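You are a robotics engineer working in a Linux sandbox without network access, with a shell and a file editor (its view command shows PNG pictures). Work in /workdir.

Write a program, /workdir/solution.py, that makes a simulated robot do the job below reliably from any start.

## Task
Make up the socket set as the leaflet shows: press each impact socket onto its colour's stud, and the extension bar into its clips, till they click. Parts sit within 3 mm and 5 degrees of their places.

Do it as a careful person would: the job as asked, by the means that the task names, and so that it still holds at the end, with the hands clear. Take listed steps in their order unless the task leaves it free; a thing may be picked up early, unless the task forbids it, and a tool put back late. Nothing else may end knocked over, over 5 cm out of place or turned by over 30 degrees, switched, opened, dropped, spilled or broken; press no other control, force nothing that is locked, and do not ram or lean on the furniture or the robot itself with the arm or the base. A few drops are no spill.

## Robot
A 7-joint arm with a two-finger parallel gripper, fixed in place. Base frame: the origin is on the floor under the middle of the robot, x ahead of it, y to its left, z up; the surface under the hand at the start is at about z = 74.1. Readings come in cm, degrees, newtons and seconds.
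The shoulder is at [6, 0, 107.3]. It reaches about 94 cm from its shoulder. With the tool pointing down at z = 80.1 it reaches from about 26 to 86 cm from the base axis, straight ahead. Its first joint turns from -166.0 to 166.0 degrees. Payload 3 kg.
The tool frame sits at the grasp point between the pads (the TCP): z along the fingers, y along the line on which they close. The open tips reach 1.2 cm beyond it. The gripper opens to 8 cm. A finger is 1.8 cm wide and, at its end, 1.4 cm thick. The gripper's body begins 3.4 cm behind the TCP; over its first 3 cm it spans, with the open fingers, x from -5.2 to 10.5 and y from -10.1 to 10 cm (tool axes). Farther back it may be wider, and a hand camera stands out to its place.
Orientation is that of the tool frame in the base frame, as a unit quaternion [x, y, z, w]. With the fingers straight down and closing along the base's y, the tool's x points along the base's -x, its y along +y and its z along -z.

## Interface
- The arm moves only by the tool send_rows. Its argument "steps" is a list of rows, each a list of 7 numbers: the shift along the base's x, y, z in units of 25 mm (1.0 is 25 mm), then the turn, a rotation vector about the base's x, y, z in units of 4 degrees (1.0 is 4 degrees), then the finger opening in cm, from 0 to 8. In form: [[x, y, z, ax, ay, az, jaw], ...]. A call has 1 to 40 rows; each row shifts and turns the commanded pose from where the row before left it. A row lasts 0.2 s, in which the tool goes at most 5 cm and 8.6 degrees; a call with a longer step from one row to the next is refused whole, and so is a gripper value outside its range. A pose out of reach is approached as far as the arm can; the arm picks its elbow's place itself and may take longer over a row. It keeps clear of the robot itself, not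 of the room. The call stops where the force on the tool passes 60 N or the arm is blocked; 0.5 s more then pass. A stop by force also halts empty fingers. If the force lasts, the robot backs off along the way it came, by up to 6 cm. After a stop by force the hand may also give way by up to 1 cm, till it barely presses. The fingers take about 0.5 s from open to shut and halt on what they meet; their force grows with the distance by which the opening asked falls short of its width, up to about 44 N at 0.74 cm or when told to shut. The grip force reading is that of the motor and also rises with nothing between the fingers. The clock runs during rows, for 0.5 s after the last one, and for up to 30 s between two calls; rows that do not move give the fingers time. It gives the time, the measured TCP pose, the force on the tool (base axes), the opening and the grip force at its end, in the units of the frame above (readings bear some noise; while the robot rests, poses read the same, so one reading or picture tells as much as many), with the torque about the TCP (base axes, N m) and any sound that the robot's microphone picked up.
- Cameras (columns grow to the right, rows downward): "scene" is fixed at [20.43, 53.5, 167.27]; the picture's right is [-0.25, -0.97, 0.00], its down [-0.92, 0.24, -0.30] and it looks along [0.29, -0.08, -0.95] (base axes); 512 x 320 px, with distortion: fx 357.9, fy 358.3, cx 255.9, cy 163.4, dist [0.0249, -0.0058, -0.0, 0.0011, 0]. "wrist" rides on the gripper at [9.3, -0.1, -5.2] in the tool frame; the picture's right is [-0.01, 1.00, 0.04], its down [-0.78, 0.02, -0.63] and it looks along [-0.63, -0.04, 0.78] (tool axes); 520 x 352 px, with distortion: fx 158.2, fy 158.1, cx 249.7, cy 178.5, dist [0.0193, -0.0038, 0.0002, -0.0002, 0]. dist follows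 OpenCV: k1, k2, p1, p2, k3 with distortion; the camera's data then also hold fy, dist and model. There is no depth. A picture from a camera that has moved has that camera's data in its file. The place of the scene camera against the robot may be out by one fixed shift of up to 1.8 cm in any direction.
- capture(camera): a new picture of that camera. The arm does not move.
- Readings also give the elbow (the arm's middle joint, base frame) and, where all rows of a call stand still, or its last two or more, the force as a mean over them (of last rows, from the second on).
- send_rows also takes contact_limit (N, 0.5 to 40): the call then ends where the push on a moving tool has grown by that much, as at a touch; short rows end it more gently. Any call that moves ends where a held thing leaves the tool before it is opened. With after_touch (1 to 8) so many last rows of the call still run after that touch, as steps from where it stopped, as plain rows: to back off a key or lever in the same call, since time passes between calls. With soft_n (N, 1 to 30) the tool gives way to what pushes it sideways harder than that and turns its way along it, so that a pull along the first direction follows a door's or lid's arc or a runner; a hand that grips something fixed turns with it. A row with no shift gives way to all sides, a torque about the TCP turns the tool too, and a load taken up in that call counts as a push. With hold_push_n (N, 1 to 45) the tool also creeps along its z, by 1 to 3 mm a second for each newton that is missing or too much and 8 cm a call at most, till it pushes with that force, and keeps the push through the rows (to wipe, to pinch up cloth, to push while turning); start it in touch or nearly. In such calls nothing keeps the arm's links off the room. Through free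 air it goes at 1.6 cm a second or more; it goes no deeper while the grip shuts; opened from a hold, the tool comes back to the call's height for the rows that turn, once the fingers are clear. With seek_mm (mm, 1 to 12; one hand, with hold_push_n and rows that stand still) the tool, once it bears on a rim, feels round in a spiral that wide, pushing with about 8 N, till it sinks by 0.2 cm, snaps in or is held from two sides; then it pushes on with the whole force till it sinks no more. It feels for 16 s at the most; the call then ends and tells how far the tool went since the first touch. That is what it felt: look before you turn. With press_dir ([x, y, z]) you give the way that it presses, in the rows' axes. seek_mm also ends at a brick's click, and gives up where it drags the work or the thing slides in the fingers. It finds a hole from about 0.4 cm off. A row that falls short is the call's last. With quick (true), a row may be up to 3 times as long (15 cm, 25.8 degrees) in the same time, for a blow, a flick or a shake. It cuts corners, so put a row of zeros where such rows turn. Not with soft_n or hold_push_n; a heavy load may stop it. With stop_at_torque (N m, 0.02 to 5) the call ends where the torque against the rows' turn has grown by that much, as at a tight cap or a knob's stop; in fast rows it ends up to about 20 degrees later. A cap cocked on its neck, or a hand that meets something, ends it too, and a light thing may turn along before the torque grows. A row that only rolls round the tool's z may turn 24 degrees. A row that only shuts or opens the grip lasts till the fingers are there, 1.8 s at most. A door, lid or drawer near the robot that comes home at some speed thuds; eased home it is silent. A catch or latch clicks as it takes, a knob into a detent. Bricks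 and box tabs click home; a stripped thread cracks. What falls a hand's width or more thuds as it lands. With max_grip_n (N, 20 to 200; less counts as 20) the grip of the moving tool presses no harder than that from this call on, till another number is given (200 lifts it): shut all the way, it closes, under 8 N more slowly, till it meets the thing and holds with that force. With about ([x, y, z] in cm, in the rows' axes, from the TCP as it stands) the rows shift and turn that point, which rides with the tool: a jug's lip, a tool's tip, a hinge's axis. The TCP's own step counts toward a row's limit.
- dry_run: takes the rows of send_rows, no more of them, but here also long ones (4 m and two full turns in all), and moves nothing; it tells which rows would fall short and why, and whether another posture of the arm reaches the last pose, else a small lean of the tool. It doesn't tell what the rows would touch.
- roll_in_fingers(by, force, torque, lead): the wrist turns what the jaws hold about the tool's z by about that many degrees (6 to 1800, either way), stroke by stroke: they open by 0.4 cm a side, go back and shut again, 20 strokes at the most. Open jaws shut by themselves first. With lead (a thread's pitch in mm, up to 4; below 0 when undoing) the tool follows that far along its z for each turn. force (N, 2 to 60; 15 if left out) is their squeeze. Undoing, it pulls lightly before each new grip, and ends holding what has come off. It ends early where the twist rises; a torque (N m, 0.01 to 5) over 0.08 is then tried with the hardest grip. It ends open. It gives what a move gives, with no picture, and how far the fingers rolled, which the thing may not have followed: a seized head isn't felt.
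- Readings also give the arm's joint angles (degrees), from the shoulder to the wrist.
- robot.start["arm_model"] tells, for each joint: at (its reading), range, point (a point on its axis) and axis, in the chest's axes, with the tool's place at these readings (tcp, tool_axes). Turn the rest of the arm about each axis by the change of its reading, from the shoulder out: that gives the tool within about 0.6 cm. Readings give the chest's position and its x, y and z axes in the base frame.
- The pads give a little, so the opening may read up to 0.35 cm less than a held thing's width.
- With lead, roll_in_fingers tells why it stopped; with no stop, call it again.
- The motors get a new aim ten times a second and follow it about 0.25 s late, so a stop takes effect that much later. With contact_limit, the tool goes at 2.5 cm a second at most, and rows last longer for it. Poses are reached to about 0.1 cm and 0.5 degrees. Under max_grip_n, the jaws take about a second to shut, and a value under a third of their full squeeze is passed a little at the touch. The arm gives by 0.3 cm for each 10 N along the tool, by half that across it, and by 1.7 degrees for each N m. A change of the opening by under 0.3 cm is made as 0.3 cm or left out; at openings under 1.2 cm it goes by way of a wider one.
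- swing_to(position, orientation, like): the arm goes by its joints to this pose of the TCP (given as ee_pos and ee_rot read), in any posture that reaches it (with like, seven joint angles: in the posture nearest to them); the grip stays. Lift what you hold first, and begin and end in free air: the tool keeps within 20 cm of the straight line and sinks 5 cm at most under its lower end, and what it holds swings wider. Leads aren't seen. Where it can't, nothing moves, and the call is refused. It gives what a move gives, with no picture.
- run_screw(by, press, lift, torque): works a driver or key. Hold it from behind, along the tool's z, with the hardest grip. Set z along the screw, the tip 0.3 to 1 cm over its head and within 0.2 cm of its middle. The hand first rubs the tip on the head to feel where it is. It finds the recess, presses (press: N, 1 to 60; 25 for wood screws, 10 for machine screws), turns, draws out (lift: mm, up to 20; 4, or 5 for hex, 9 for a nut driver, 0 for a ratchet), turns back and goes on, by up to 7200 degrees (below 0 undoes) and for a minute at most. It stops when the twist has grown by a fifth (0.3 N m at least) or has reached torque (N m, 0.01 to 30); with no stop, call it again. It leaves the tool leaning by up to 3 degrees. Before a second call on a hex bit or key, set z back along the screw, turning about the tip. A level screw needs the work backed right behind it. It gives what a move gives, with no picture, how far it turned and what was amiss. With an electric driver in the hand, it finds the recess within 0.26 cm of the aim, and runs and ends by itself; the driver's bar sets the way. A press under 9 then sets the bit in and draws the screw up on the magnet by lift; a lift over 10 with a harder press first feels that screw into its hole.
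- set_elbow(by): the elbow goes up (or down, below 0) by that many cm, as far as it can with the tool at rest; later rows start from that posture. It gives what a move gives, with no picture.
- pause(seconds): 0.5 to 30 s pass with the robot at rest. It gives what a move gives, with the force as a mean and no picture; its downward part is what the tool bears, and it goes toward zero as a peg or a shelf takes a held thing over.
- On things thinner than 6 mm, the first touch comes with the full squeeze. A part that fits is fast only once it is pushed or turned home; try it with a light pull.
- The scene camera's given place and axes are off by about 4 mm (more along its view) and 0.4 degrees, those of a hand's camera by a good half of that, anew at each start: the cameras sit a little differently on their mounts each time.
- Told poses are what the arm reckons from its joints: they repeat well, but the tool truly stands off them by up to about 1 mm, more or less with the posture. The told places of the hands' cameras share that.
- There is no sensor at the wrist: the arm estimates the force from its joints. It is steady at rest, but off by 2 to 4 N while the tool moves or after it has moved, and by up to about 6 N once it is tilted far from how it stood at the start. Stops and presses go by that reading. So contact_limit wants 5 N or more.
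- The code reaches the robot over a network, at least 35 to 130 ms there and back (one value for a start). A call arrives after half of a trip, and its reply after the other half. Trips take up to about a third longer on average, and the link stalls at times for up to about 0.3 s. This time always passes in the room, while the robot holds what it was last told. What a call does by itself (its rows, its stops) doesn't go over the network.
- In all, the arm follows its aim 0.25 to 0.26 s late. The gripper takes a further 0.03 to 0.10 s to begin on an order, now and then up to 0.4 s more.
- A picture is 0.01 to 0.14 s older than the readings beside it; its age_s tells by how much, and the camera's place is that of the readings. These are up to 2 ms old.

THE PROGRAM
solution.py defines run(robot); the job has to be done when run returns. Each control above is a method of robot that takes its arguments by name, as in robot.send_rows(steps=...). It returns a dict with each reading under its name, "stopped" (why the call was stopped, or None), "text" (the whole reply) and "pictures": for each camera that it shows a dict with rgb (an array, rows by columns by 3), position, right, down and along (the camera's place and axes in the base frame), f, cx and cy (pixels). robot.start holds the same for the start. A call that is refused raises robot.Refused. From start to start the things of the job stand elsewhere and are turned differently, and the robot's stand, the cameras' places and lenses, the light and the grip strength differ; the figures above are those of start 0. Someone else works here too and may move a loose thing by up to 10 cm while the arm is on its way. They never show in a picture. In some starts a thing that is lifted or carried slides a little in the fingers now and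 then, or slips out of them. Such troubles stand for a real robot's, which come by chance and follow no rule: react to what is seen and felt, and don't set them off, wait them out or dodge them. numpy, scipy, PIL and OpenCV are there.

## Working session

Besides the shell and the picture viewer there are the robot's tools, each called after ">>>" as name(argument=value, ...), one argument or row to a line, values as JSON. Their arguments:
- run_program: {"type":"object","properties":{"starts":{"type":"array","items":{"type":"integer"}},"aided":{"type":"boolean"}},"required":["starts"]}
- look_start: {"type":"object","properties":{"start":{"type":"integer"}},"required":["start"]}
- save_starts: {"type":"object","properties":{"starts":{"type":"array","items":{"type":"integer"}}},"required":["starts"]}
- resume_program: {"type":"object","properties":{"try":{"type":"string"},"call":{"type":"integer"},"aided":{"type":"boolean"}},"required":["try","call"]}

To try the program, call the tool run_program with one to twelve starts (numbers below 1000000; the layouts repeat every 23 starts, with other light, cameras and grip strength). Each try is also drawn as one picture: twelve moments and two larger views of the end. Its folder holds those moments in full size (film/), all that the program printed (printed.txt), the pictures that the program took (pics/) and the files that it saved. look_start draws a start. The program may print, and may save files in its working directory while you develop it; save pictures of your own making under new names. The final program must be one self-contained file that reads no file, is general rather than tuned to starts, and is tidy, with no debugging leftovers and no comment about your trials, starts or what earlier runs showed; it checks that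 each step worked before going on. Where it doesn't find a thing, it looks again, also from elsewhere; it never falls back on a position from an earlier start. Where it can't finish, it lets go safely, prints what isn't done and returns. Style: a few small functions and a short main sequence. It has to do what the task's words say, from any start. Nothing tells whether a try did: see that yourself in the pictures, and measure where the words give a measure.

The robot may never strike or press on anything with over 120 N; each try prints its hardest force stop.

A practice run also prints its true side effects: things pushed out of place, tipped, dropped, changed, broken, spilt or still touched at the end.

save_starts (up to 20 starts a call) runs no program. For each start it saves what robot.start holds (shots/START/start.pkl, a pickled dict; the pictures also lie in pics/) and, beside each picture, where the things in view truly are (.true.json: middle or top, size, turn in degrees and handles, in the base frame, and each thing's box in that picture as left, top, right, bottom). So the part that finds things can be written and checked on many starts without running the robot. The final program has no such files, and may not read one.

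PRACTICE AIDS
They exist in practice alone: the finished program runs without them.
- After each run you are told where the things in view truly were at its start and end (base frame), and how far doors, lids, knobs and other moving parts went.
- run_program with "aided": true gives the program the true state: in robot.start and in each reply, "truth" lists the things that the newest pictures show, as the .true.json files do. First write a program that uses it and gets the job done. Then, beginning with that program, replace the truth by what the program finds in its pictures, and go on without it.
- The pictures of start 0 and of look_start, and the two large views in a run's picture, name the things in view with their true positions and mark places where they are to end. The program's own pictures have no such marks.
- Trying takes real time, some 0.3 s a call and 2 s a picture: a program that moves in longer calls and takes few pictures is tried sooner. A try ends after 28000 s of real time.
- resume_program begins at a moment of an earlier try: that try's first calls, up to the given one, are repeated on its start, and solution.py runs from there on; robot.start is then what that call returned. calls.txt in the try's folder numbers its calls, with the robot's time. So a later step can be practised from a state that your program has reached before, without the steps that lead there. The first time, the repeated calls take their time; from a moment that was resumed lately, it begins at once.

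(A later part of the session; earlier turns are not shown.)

View /workdir/v/sc0.png

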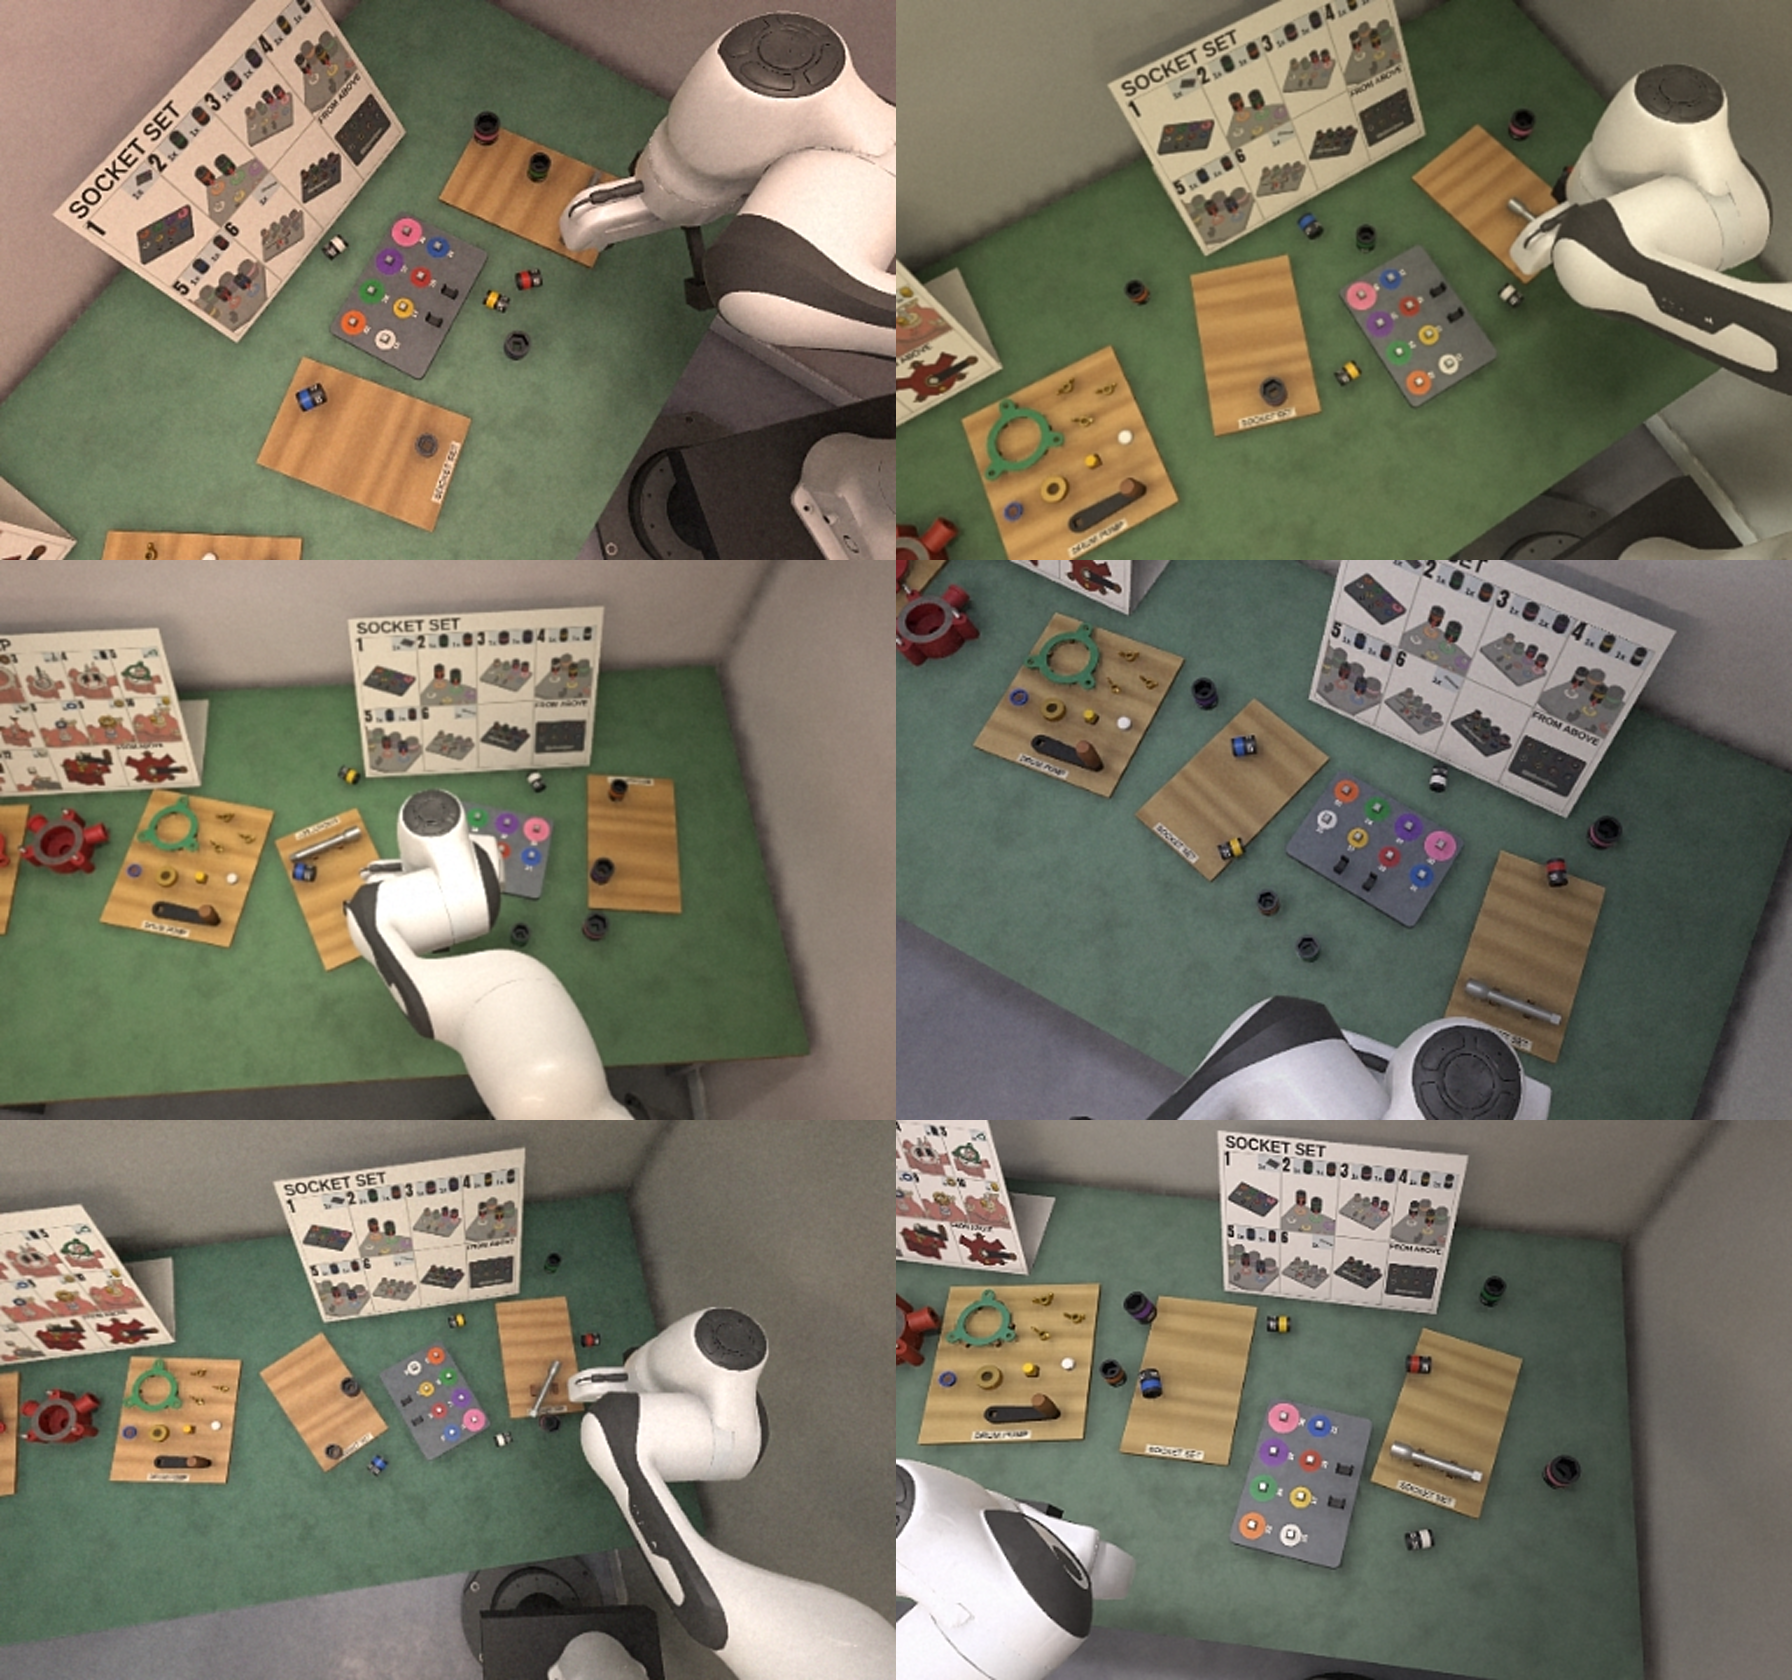

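View /workdir/v/sc1.png

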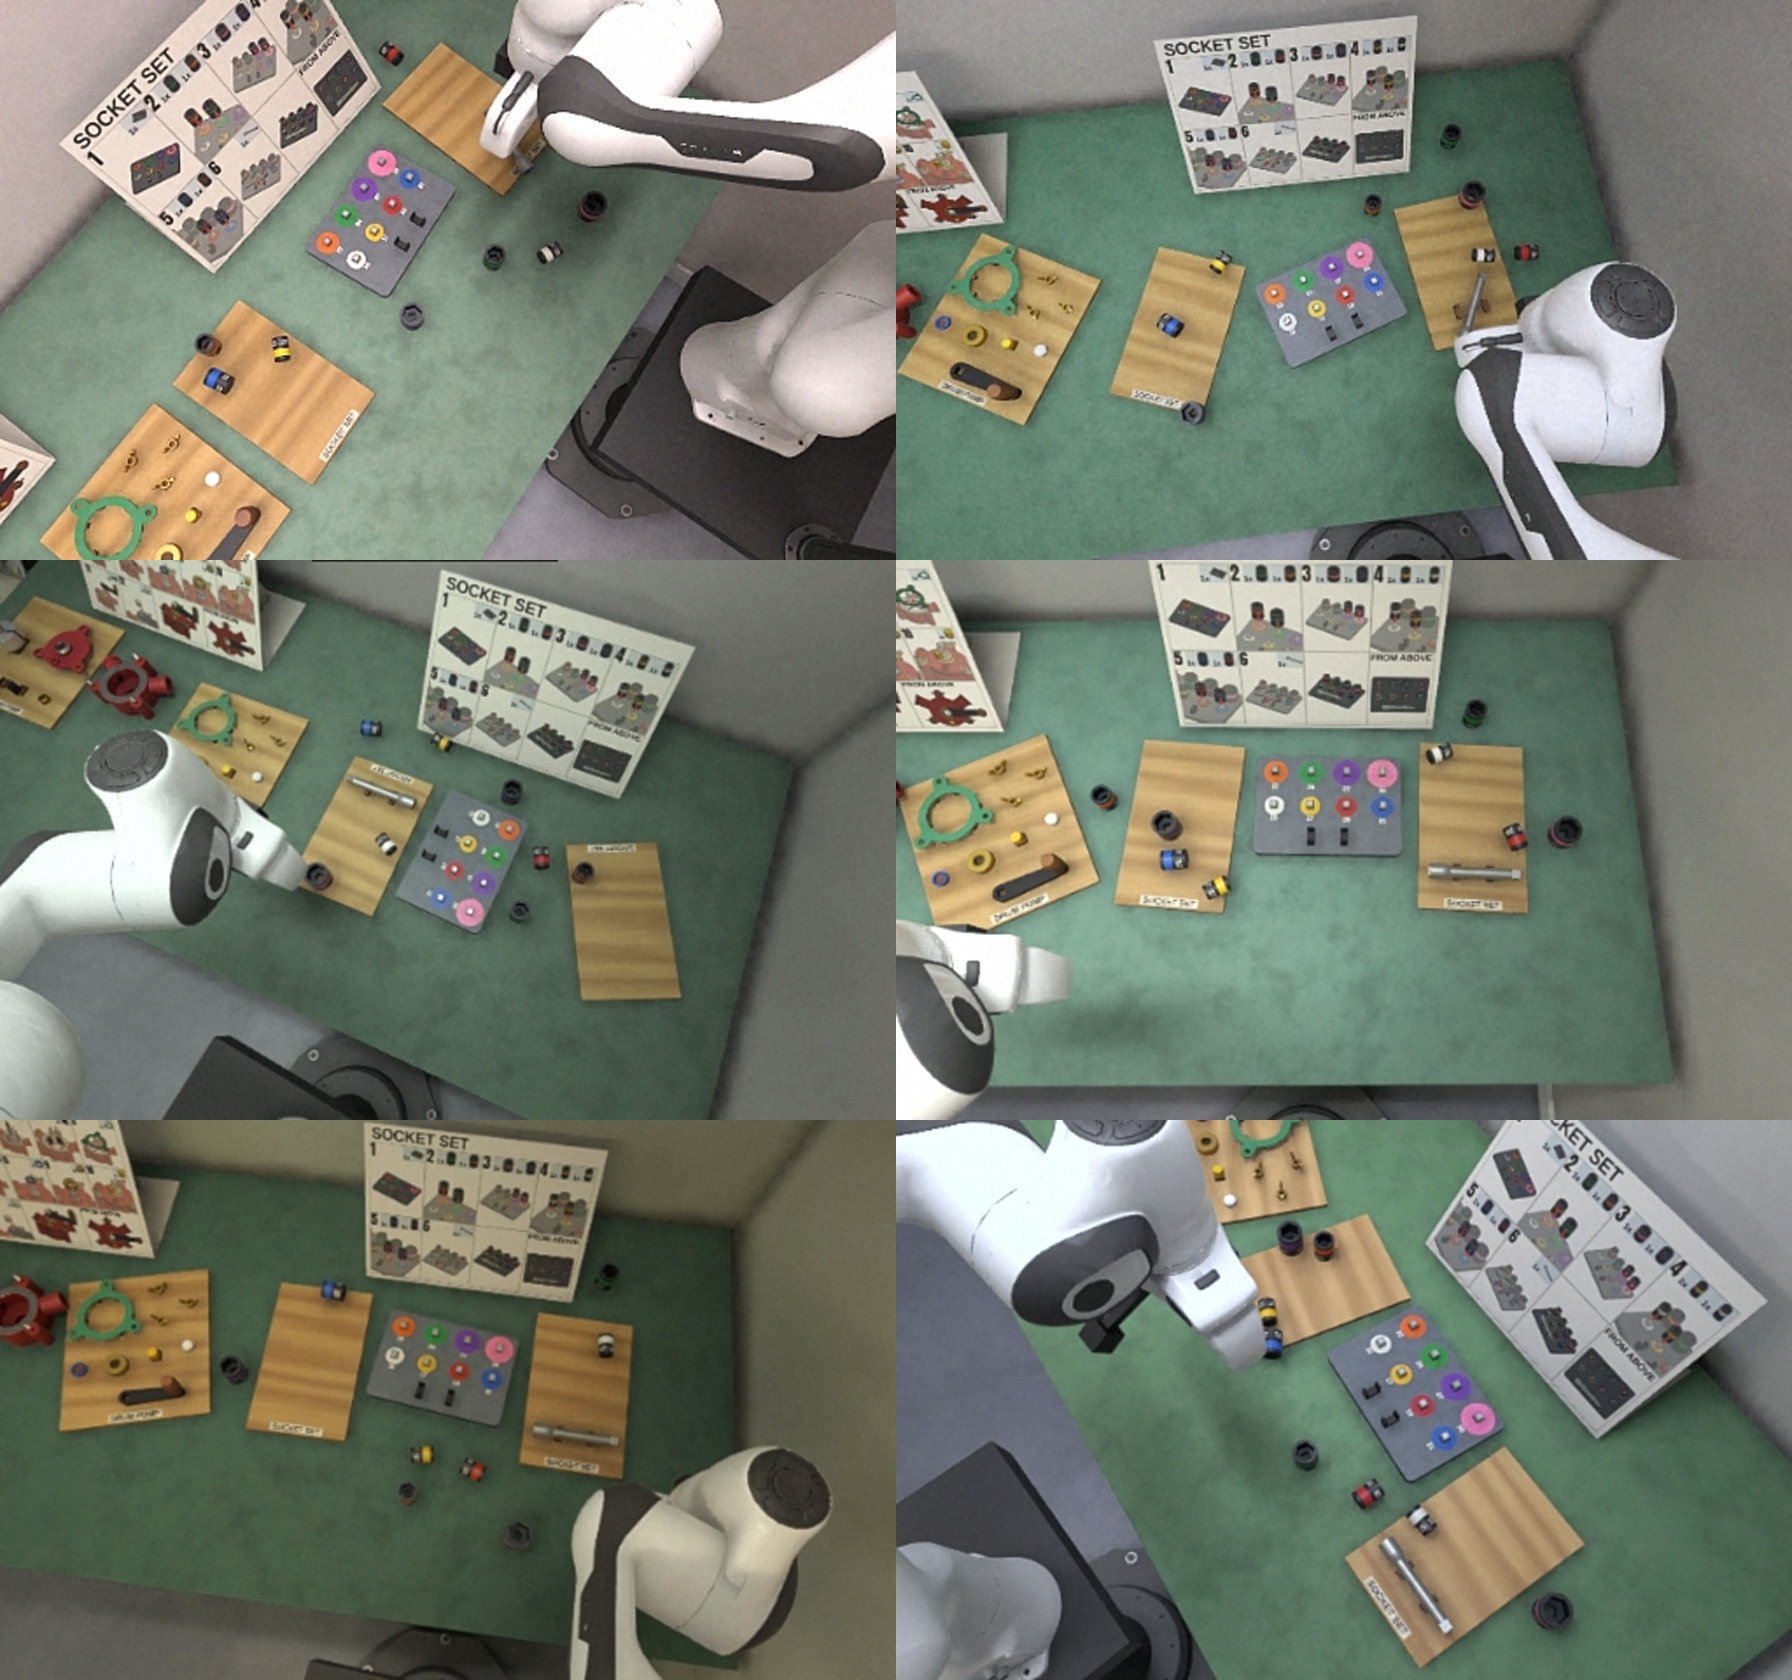

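```bash
cd /workdir; ls; python3 -c "
import json,pickle
for s in range(40):
    t=json.load(open(f'shots/{s}/pics/000_scene.true.json'))['things']
    st=pickle.load(open(f'shots/{s}/start.pkl','rb'))
    w=st['pictures']['wrist']; c=st['pictures']['scene']
    print(s,[x['size'] for x in t if x['name'][:4] in ('fift','thir','long') or 'holder' in x['name']], st['ee_pos'], (w['position']-st['ee_pos']).round(1), w['along'].round(2), w['f'], w['rgb'].shape[:2], c['position'], c['f'])
"
```

```text
pics
runs
shots
start0
v
0 [[22.5, 16.0, 3.4], [2.4, 2.3, 3.6], [4.1, 4.1, 3.8], [13.4, 2.3, 2.3]] [39.6, 28.03, 105.81] [-9.5 -0.1  5.2] [ 0.63 -0.04 -0.78] 158.2 (352, 520) [ 20.43  53.5  167.27] 357.9
1 [[21.8, 15.5, 3.3], [2.3, 2.3, 3.5], [4.0, 3.9, 3.7], [12.9, 2.2, 2.2]] [47.84, -8.16, 99.91] [-9.2 -0.3  5.3] [ 0.57 -0.04 -0.82] 203.6 (352, 520) [ 31.33  33.12 174.56] 390.2
2 [[23.2, 16.5, 3.5], [2.5, 2.4, 3.7], [4.3, 4.2, 3.9], [13.8, 2.4, 2.4]] [47.45, 10.05, 99.46] [-8.8 -0.1  5.2] [ 0.53  0.06 -0.85] 151.5 (352, 520) [  9.72  11.04 205.69] 427.6
3 [[21.9, 15.6, 3.3], [2.3, 2.3, 3.5], [4.0, 4.0, 3.7], [13.0, 2.2, 2.2]] [34.27, -18.27, 103.97] [-8.9  0.1  5. ] [ 0.54  0.02 -0.84] 160.8 (352, 520) [ 31.59 -12.2  180.58] 431.9
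4 [[22.4, 15.9, 3.4], [2.4, 2.3, 3.6], [4.1, 4.0, 3.8], [13.3, 2.3, 2.3]] [55.02, -0.89, 104.01] [-8.5 -0.3  5.1] [ 0.54 -0.04 -0.84] 174.2 (352, 520) [ 41.04  28.12 177.79] 276.4
5 [[25.4, 18.0, 3.9], [2.7, 2.6, 4.1], [4.6, 4.6, 4.3], [15.0, 2.6, 2.6]] [32.51, 38.07, 107.89] [-9.4  0.6  5. ] [ 0.58 -0.03 -0.82] 189.0 (352, 520) [ 28.52   9.24 173.9 ] 356.3
6 [[21.9, 15.6, 3.3], [2.3, 2.3, 3.5], [4.0, 3.9, 3.7], [13.0, 2.2, 2.2]] [48.8, -3.21, 106.5] [-8.4  0.4  4.8] [ 0.52 -0.03 -0.85] 129.5 (352, 520) [ 37.1   38.45 178.84] 388.1
7 [[22.5, 16.0, 3.4], [2.4, 2.4, 3.6], [4.1, 4.1, 3.8], [13.4, 2.3, 2.3]] [46.0, -13.84, 98.17] [-9.1  0.3  5.1] [ 0.54  0.02 -0.84] 193.1 (352, 520) [ 39.94  13.45 174.63] 336.7
8 [[23.5, 16.7, 3.6], [2.5, 2.5, 3.8], [4.3, 4.2, 4.0], [14.0, 2.4, 2.4]] [43.11, 22.19, 98.52] [-9.2 -0.4  5. ] [ 0.56 -0.04 -0.83] 135.5 (352, 520) [ 37.33 -11.94 167.18] 300.9
9 [[24.2, 17.2, 3.7], [2.6, 2.5, 3.9], [4.4, 4.4, 4.1], [14.3, 2.5, 2.5]] [38.17, 25.48, 108.74] [-9.5  0.3  5.2] [ 0.59  0.03 -0.81] 160.3 (352, 520) [ 32.2   -8.86 175.78] 368.2
10 [[24.2, 17.3, 3.7], [2.6, 2.5, 3.9], [4.4, 4.4, 4.1], [14.4, 2.5, 2.5]] [42.55, -23.2, 99.96] [-9.  -0.5  5.4] [ 0.57 -0.04 -0.82] 143.9 (352, 520) [ 28.01   3.22 178.38] 356.5
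11 [[22.9, 16.3, 3.5], [2.4, 2.4, 3.7], [4.2, 4.1, 3.9], [13.6, 2.3, 2.3]] [45.25, 3.18, 103.88] [-8.7  0.3  5.1] [ 0.54 -0.03 -0.84] 138.7 (352, 520) [ 33.44 -33.29 169.51] 405.9
12 [[24.4, 17.3, 3.7], [2.6, 2.5, 3.9], [4.5, 4.4, 4.1], [14.4, 2.5, 2.5]] [2.7, 45.58, 102.43] [-9.5 -0.3  5.3] [ 0.5   0.01 -0.87] 155.5 (352, 520) [ 33.89  31.49 178.02] 386.0
13 [[22.0, 15.7, 3.4], [2.3, 2.3, 3.5], [4.0, 4.0, 3.7], [13.1, 2.2, 2.2]] [16.8, -37.37, 98.43] [-9.   0.6  5. ] [ 0.63 -0.03 -0.78] 182.8 (352, 520) [ 52.05   1.79 183.29] 369.8
14 [[23.8, 17.0, 3.6], [2.5, 2.5, 3.8], [4.4, 4.3, 4.0], [14.1, 2.4, 2.4]] [46.44, 4.67, 102.75] [-8.8 -0.3  5. ] [ 0.58  0.07 -0.81] 149.4 (352, 520) [ 26.58  14.59 203.63] 445.0
15 [[21.9, 15.6, 3.3], [2.3, 2.3, 3.5], [4.0, 3.9, 3.7], [13.0, 2.2, 2.2]] [50.89, 23.33, 100.55] [-8.9 -0.4  5.1] [ 0.57 -0.04 -0.82] 187.1 (352, 520) [ 30.62 -18.91 173.04] 420.6
16 [[24.0, 17.1, 3.7], [2.5, 2.5, 3.9], [4.4, 4.3, 4.1], [14.2, 2.4, 2.4]] [29.8, 43.3, 104.76] [-8.7 -0.1  5.1] [ 0.61  0.05 -0.79] 133.5 (352, 520) [ 51.9   15.84 178.02] 431.9
17 [[23.4, 16.7, 3.6], [2.5, 2.4, 3.8], [4.3, 4.2, 4.0], [13.9, 2.4, 2.4]] [37.3, 41.76, 104.26] [-8.9 -0.5  5.3] [ 0.59 -0.   -0.81] 202.2 (352, 520) [ -0.56  32.8  202.  ] 440.6
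18 [[21.9, 15.6, 3.3], [2.3, 2.3, 3.5], [4.0, 4.0, 3.7], [13.0, 2.2, 2.2]] [45.05, 7.29, 109.25] [-8.9  0.3  5.3] [ 0.58  0.01 -0.82] 124.7 (352, 520) [ 35.94 -29.38 171.47] 393.5
19 [[24.6, 17.5, 3.8], [2.6, 2.6, 4.0], [4.5, 4.4, 4.2], [14.6, 2.5, 2.5]] [39.14, 12.45, 107.82] [-9.2  0.5  5. ] [ 0.55 -0.01 -0.83] 169.3 (352, 520) [ 20.66  31.93 173.41] 317.9
20 [[23.8, 16.9, 3.6], [2.5, 2.5, 3.8], [4.3, 4.3, 4.0], [14.1, 2.4, 2.4]] [44.42, 6.31, 105.57] [-9.3  0.1  5.2] [ 0.49  0.01 -0.87] 126.3 (352, 520) [ 47.44  -8.37 176.1 ] 392.7
21 [[22.8, 16.2, 3.5], [2.4, 2.4, 3.7], [4.2, 4.1, 3.9], [13.5, 2.3, 2.3]] [39.37, 5.82, 104.02] [-9.3  0.4  5.3] [ 0.51 -0.05 -0.86] 200.9 (352, 520) [ 25.06 -19.56 179.16] 389.2
22 [[22.8, 16.2, 3.5], [2.4, 2.4, 3.7], [4.2, 4.1, 3.9], [13.5, 2.3, 2.3]] [12.04, 48.63, 102.98] [-9.2  0.2  5.4] [ 0.61  0.03 -0.79] 167.1 (352, 520) [ 31.56  31.34 179.47] 440.6
23 [[22.5, 16.0, 3.4], [2.4, 2.3, 3.6], [4.1, 4.1, 3.8], [13.4, 2.3, 2.3]] [19.45, 34.82, 106.17] [-9.2  0.4  5.4] [ 0.58 -0.02 -0.82] 123.4 (352, 520) [ 29.83  20.36 166.97] 345.0
24 [[21.8, 15.5, 3.3], [2.3, 2.3, 3.5], [4.0, 3.9, 3.7], [12.9, 2.2, 2.2]] [46.99, -12.18, 101.7] [-9.2  0.4  5. ] [ 0.58 -0.06 -0.81] 163.7 (352, 520) [ 37.76  16.61 179.73] 371.0
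25 [[23.2, 16.5, 3.5], [2.5, 2.4, 3.7], [4.3, 4.2, 3.9], [13.8, 2.4, 2.4]] [46.77, 8.11, 103.79] [-9.6  0.4  5.4] [ 0.49  0.01 -0.87] 170.3 (352, 520) [ 37.42   3.41 178.61] 336.4
26 [[21.9, 15.6, 3.3], [2.3, 2.3, 3.5], [4.0, 4.0, 3.7], [13.0, 2.2, 2.2]] [42.24, -19.97, 102.27] [-9.  -0.2  5.4] [ 0.63  0.03 -0.78] 158.0 (352, 520) [ 41.53  35.06 176.39] 431.9
27 [[22.4, 15.9, 3.4], [2.4, 2.3, 3.6], [4.1, 4.0, 3.8], [13.3, 2.3, 2.3]] [33.67, 44.75, 106.4] [-8.6  0.5  5. ] [ 0.5  -0.05 -0.87] 166.9 (352, 520) [ 3.0320e+01 -1.4000e-01  1.7224e+02] 445.0
28 [[25.4, 18.0, 3.9], [2.7, 2.6, 4.1], [4.6, 4.6, 4.3], [15.0, 2.6, 2.6]] [44.94, -10.51, 101.51] [-9.  -0.2  5.1] [ 0.54  0.03 -0.84] 203.4 (352, 520) [ 45.64  33.75 176.48] 277.9
29 [[21.9, 15.6, 3.3], [2.3, 2.3, 3.5], [4.0, 3.9, 3.7], [13.0, 2.2, 2.2]] [46.37, -14.39, 100.27] [-9.  -0.2  4.9] [ 0.62 -0.02 -0.78] 143.5 (352, 520) [ 28.16  29.55 178.8 ] 402.6
30 [[22.5, 16.0, 3.4], [2.4, 2.4, 3.6], [4.1, 4.1, 3.8], [13.4, 2.3, 2.3]] [39.62, 4.15, 105.8] [-9.5 -0.4  5.5] [ 0.52  0.   -0.85] 140.1 (352, 520) [4.3440e+01 1.6000e-01 1.7571e+02] 423.8
31 [[23.5, 16.7, 3.6], [2.5, 2.5, 3.8], [4.3, 4.2, 4.0], [14.0, 2.4, 2.4]] [38.74, 2.83, 107.99] [-8.9 -0.6  5.4] [ 0.6   0.01 -0.8 ] 177.6 (352, 520) [ 42.54  -1.72 169.69] 331.5
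32 [[24.2, 17.2, 3.7], [2.6, 2.5, 3.9], [4.4, 4.4, 4.1], [14.3, 2.5, 2.5]] [45.58, -8.95, 99.15] [-9.3  0.3  4.9] [ 0.59 -0.01 -0.81] 184.2 (352, 520) [ 42.24  -2.55 177.89] 313.0
33 [[24.2, 17.3, 3.7], [2.6, 2.5, 3.9], [4.4, 4.4, 4.1], [14.4, 2.5, 2.5]] [53.25, 6.1, 104.06] [-8.7 -0.1  4.9] [ 0.49 -0.   -0.87] 181.9 (352, 520) [ 41.23 -17.98 177.07] 371.1
34 [[22.9, 16.3, 3.5], [2.4, 2.4, 3.7], [4.2, 4.1, 3.9], [13.6, 2.3, 2.3]] [41.62, 11.84, 97.89] [-9.5  0.3  5.2] [ 0.5  -0.04 -0.86] 144.2 (352, 520) [ 30.71 -11.6  171.97] 358.9
35 [[24.4, 17.3, 3.7], [2.6, 2.5, 3.9], [4.5, 4.4, 4.1], [14.4, 2.5, 2.5]] [43.57, 33.27, 101.37] [-9.2  0.   5.4] [ 0.51 -0.04 -0.86] 122.3 (352, 520) [ 13.64  47.74 175.19] 292.4
36 [[22.0, 15.7, 3.4], [2.3, 2.3, 3.5], [4.0, 4.0, 3.7], [13.1, 2.2, 2.2]] [39.79, -27.77, 104.15] [-8.8 -0.6  5.1] [ 0.58  0.05 -0.81] 128.3 (352, 520) [ -6.86 -10.35 215.46] 423.4
37 [[23.8, 17.0, 3.6], [2.5, 2.5, 3.8], [4.4, 4.3, 4.0], [14.1, 2.4, 2.4]] [43.6, 2.34, 107.03] [-9.2  0.1  4.8] [ 0.58 -0.03 -0.81] 179.9 (352, 520) [-25.01  64.6  181.88] 427.6
38 [[21.9, 15.6, 3.3], [2.3, 2.3, 3.5], [4.0, 3.9, 3.7], [13.0, 2.2, 2.2]] [52.11, 5.08, 104.64] [-9.  -0.3  5. ] [ 0.5   0.02 -0.87] 144.1 (352, 520) [ 41.28 -13.33 176.84] 419.0
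39 [[24.0, 17.1, 3.7], [2.5, 2.5, 3.9], [4.4, 4.3, 4.1], [14.2, 2.4, 2.4]] [43.03, 0.3, 106.13] [-9.1 -0.4  5.2] [ 0.57  0.04 -0.82] 191.3 (352, 520) [ 24.73  24.15 180.63] 436.2
```

```bash
cd /workdir; mkdir -p dev; cat > dev/base.py <<'EOF'
import numpy as np, cv2, pickle
from scipy.spatial.transform import Rotation as Rot

def unit(v):
    v=np.asarray(v,float); return v/np.linalg.norm(v)
def down(yaw):
    return (Rot.from_euler('z',yaw,degrees=True)*Rot.from_quat([0,1,0,0])).as_matrix()
class Arm:
    def __init__(s,robot):
        s.r=robot; s.take(robot.start); s.jaw=8.0
        s.p=s.pos.copy(); s.R=s.rot.copy()
        w=robot.start['pictures'].get('wrist') or robot.capture(camera='wrist')['pictures']['wrist']
        s.cp=s.rot.T@(w['position']-s.pos); s.cR=s.rot.T@np.array([w['right'],w['down'],w['along']]).T
    def take(s,r):
        s.last=r; s.pos=np.array(r['ee_pos']); s.rot=Rot.from_quat(r['ee_rot']).as_matrix(); return r
    def go(s,p,R=None,jaw=None,v=4.0,w=8.0,**k):
        R=s.rot if R is None else R
        if jaw is not None: s.jaw=jaw
        d=np.array(p)-s.pos; rv=np.degrees(Rot.from_matrix(R@s.rot.T).as_rotvec())
        n=int(max(1,np.ceil(np.linalg.norm(d)/v),np.ceil(np.linalg.norm(rv)/w)))
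        rows=[list(d/n/2.5)+list(rv/n/4)+[s.jaw]]*n
        for i in range(0,n,40):
            r=s.take(s.r.send_rows(steps=rows[i:i+40],**k))
        return r
    def look(s,target,dist,R):
        c=np.array(target)-dist*(R@s.cR[:,2])
        return s.go(c-R@s.cp,R)
EOF
cat dev/base.py > solution.py; cat >> solution.py <<'EOF'
def run(robot):
    a=Arm(robot)
    print(robot.start.get('truth'))
    print([m for m in dir(robot) if not m.startswith('_')])
    r=a.go([40,45,100],down(48))
    print(r['text']); print(r.keys(), r['pictures'].keys())
    for tgt in ([62,72,90],[56,78,92],[70,64,92],[55,77,82],[69,64,82]):
        R=down(48); R=Rot.from_rotvec(R[:,1]*np.radians(-15)).as_matrix()@R
        r=a.look(np.array(tgt)+[3,3,0],22,R)
        print(r['text'])
        r=robot.capture(camera='wrist')
        print(r['text']); print(r.get('truth'))
    print(robot.dry_run(steps=[[20,0,0,0,0,0,8]]))
    a.go([45,48,90],down(48))
    for p in ([49,53,84],[45,48,81],[52,57,81],[44,41,81],[36.5,40,82],[41,45,82]):
        a.go(p,down(48)); robot.capture(camera='wrist')
    a.go([55,24,84],down(48)); robot.capture(camera='wrist')
EOF
```

```text
(no output)
```

>>> run_program(
  starts=[0],
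  aided=true,
)

```text
start 0: the program ran to its end; ended at 23 s after 27 calls; force stops 0; side effects: none; picture: runs/004_start0/film.png
truly, at the start (base frame, cm): socket holder middle [48.8, 53.4, 75.8], turned -42.0 degrees; fifteen-millimetre impact socket middle [58.8, 63.2, 75.3], turned 29.0 degrees; seventeen-millimetre impact socket middle [43.9, 41.1, 75.3], turned 141.0 degrees; nineteen-millimetre impact socket middle [46.0, 35.3, 75.4], turned 178.0 degrees; twenty-one-millimetre impact socket middle [36.6, 70.9, 76.4], turned -170.0 degrees; twenty-two-millimetre impact socket middle [25.8, 56.4, 76.8], turned 48.0 degrees; twenty-four-millimetre impact socket middle [63.2, 28.7, 76.9], turned 54.0 degrees; twenty-seven-millimetre impact socket middle [36.5, 40.1, 76.0], turned -20.0 degrees; thirty-millimetre impact socket middle [72.2, 34.8, 76.9], turned 0.0 degrees; long extension bar middle [55.2, 23.9, 76.5], turned -41.0 degrees; socket set parts board middle [60.4, 29.9, 75.2], turned -41.0 degrees
truly, at the end (base frame, cm): socket holder middle [48.8, 53.4, 75.8], turned -42.0 degrees; fifteen-millimetre impact socket middle [58.8, 63.2, 75.3], turned 29.0 degrees; seventeen-millimetre impact socket middle [43.9, 41.1, 75.3], turned 141.0 degrees; nineteen-millimetre impact socket middle [46.0, 35.3, 75.4], turned 178.0 degrees; twenty-one-millimetre impact socket middle [36.6, 70.9, 76.4], turned -170.0 degrees; twenty-two-millimetre impact socket middle [25.8, 56.4, 76.8], turned 48.0 degrees; twenty-four-millimetre impact socket middle [63.2, 28.7, 76.9], turned 54.0 degrees; twenty-seven-millimetre impact socket middle [36.5, 40.1, 76.0], turned -20.0 degrees; thirty-millimetre impact socket middle [72.2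, 34.8, 76.9], turned 0.0 degrees; long extension bar middle [55.2, 23.9, 76.5], turned -41.0 degrees; socket set parts board middle [60.4, 29.9, 75.2], turned -41.0 degrees
.7, 0.9], 'yaw': -35.0, 'tilt': 0, 'foot_top_z': [74.1, 75.0]}, {'name': 'socket set parts board', 'centre': [60.4, 29.9, 75.2], 'size': [16.2, 26.7, 2.2], 'yaw': -41.0, 'tilt': 0, 'foot_top_z': [74.1, 76.3]}]
{'stopped': None, 'text': 'would fall short: row 1 (row 1: the arm is stretched; short by 49.9 cm and 0.0 degrees; no clear posture reaches the last pose from here)', 'would fall short': 'row 1 (row 1: the arm is stretched; short by 49.9 cm and 0.0 degrees; no clear posture reaches the last pose from here)', 'truth': [{'name': 'socket holder', 'centre': [48.8, 53.4, 75.8], 'size': [22.5, 16.0, 3.4], 'yaw': -42.0, 'tilt': 0, 'foot_top_z': [74.1, 77.5]}, {'name': 'fifteen-millimetre impact socket', 'centre': [58.8, 63.2, 75.3], 'size': [2.4, 2.3, 3.6], 'yaw': 29.0, 'tilt': 90, 'foot_top_z': [74.1, 76.5]}, {'name': 'seventeen-millimetre impact socket', 'centre': [43.9, 41.1, 75.3], 'size': [2.4, 2.4, 3.6], 'yaw': 141.0, 'tilt': 90, 'foot_top_z': [74.1, 76.5]}, {'name': 'nineteen-millimetre impact socket', 'centre': [46.0, 35.3, 75.4], 'size': [2.7, 2.7, 3.6], 'yaw': 178.0, 'tilt': 90, 'foot_top_z': [74.1, 76.8]}, {'name': 'twenty-one-millimetre impact socket', 'centre': [36.6, 70.9, 76.4], 'size': [3.0, 2.9, 3.6], 'yaw': -170.0, 'tilt': 90, 'foot_top_z': [75.0, 77.9]}, {'name': 'twenty-two-millimetre impact socket', 'centre': [25.8, 56.4, 76.8], 'size': [3.1, 3.0, 3.6], 'yaw': 48.0, 'tilt': 0, 'foot_top_z': [75.0, 78.6]}, {'name': 'twenty-four-millimetre impact socket', 'centre': [63.2, 28.7, 76.9], 'size': [3.3, 3.3, 3.8], 'yaw': 54.0, 'tilt': 0, 'foot_top_z': [75.0, 78.8]}, {'name': 'twenty-seven-millimetre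 impact socket', 'centre': [36.5, 40.1, 76.0], 'size': [3.7, 3.7, 3.8], 'yaw': -20.0, 'tilt': 0, 'foot_top_z': [74.1, 77.9]}, {'name': 'thirty-millimetre impact socket', 'centre': [72.2, 34.8, 76.9], 'size': [4.1, 4.1, 3.8], 'yaw': 0.0, 'tilt': 0, 'foot_top_z': [75.0, 78.8]}, {'name': 'long extension bar', 'centre': [55.2, 23.9, 76.5], 'size': [13.4, 2.3, 2.3], 'yaw': -41.0, 'tilt': 10, 'foot_top_z': [75.2, 77.8]}, {'name': 'leaflet', 'centre': [69.6, 70.6, 87.9], 'size': [43.6, 20.0, 27.6], 'yaw': -49.0, 'tilt': 0, 'foot_top_z': [74.1, 101.7]}, {'name': 'socket set parts board', 'centre': [28.9, 64.9, 74.5], 'size': [16.2, 26.7, 0.9], 'yaw': -35.0, 'tilt': 0, 'foot_top_z': [74.1, 75.0]}, {'name': 'socket set parts board', 'centre': [60.4, 29.9, 75.2], 'size': [16.2, 26.7, 2.2], 'yaw': -41.0, 'tilt': 0, 'foot_top_z': [74.1, 76.3]}], 'pictures': {}}
```

```bash
cd /workdir; ls runs/004_start0 runs/004_start0/pics; cat runs/004_start0/calls.txt | cut -c1-150 | head; grep -v "^\[{" runs/004_start0/printed.txt | cut -c1-250 | head -45
cat > dev/mont.py <<'EOF'
import sys,cv2,numpy as np
def mont(ims,out,cols=2,f=1.0):
    ims=[cv2.resize(i,None,fx=f,fy=f,interpolation=cv2.INTER_CUBIC if f>1 else cv2.INTER_AREA) for i in ims]
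    h=max(i.shape[0] for i in ims); w=max(i.shape[1] for i in ims)
    ims=[np.pad(i,((0,h-i.shape[0]),(0,w-i.shape[1]),(0,0))) for i in ims]
    while len(ims)%cols: ims.append(np.zeros_like(ims[0]))
    cv2.imwrite(out,np.vstack([np.hstack(ims[i:i+cols]) for i in range(0,len(ims),cols)]))
if __name__=='__main__':
    mont([cv2.imread(p) for p in sys.argv[4:]],sys.argv[1],int(sys.argv[2]),float(sys.argv[3]))
EOF
```

```text
runs/004_start0:
calls.txt
film
film.png
pics
printed.txt
solution.py

runs/004_start0/pics:
000_scene.json
000_scene.png
000_wrist.json
000_wrist.png
003_wrist.json
003_wrist.png
006_wrist.json
006_wrist.png
008_wrist.json
008_wrist.png
010_wrist.json
010_wrist.png
012_wrist.json
012_wrist.png
017_wrist.json
017_wrist.png
019_wrist.json
019_wrist.png
021_wrist.json
021_wrist.png
024_wrist.json
024_wrist.png
026_wrist.json
026_wrist.png
028_wrist.json
028_wrist.png
030_wrist.json
030_wrist.png
1 2.0 s send_rows
2 4.8 s send_rows
3 5.0 s capture
4 5.8 s send_rows
5 6.0 s capture
6 6.8 s send_rows
7 7.0 s capture
8 7.9 s send_rows
9 8.0 s capture
10 9.3 s send_rows
['Refused', 'start']
time_s: 2.0
ee_pos: [40.02, 45.05, 100.03]
ee_rot: [-0.407, 0.914, 0.0, -0.003]
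ft_force: [1.2, 0.9, -1.4]
torque: [-0.03, -0.02, -0.07]
finger_gap: 8.01
grasp_force: 0.0
joint angles: [45.1, 7.5, 8.0, 120.0, -1.2, 52.9, 5.8]
elbow: [13.79, 9.51, 137.6]
joints allow a turn about the tool's z of: [110.0, -210.0]
chest position: [0.01, 0.01, 107.3]
chest axes: [[1.0, 0.0, -0.0001], [0.0, 1.0, -0.0001], [0.0001, 0.0001, 1.0]]
dict_keys(['stopped', 'text', 'time_s', 'ee_pos', 'ee_rot', 'ft_force', 'torque', 'finger_gap', 'grasp_force', 'joint angles', 'elbow', "joints allow a turn about the tool's z of", 'chest position', 'chest axes', 'truth', 'pictures']) dict_keys([])
time_s: 4.8
ee_pos: [57.08, 67.23, 100.3]
ee_rot: [-0.404, 0.907, 0.047, 0.108]
ft_force: [0.5, 0.6, -0.6]
torque: [-0.21, -0.16, -0.21]
finger_gap: 8.01
grasp_force: 0.1
joint angles: [51.2, 65.3, 6.0, 29.0, -7.1, 72.3, 6.5]
elbow: [25.4, 25.6, 112.99]
out of reach, approached as far as the arm can: row 8 (row 8: the arm is stretched; short by 3.7 cm and 2.0 degrees)
joints allow a turn about the tool's z of: [110.0, -220.0]
chest position: [-0.0, -0.01, 107.3]
chest axes: [[1.0, 0.0, 0.0001], [0.0, 1.0, 0.0001], [-0.0001, -0.0001, 1.0]]
taken
time_s: 5.8
ee_pos: [56.92, 67.38, 100.33]
ee_rot: [-0.404, 0.907, 0.047, 0.108]
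ft_force: [2.5, 0.3, -1.1]
torque: [-0.19, 0.04, -0.07]
finger_gap: 8.01
grasp_force: 0.0
joint angles: [51.5, 66.1, 5.9, 27.7, -7.1, 72.9, 6.6]
elbow: [25.39, 25.7, 112.6]
out of reach, approached as far as the arm can: row 1 (row 1: the arm is stretched; short by 3.1 cm and 0.0 degrees)
joints allow a turn about the tool's z of: [110.0, -220.0]
chest position: [0.01, -0.0, 107.3]
chest axes: [[1.0, 0.0, 0.0], [0.0, 1.0, 0.0], [0.0, 0.0, 1.0]]
taken
time_s: 6.8
ee_pos: [57.71, 66.75, 100.52]
ee_rot: [-0.404, 0.907, 0.048, 0.109]
```

```bash
cd /workdir; P=runs/004_start0/pics; python3 dev/mont.py v/a.png 2 1.8 $P/003_wrist.png $P/008_wrist.png $P/010_wrist.png $P/012_wrist.png;  python3 dev/mont.py v/b.png 2 1.8 $P/017_wrist.png $P/019_wrist.png $P/021_wrist.png $P/024_wrist.png $P/026_wrist.png $P/030_wrist.png
```

```text
(no output)
```

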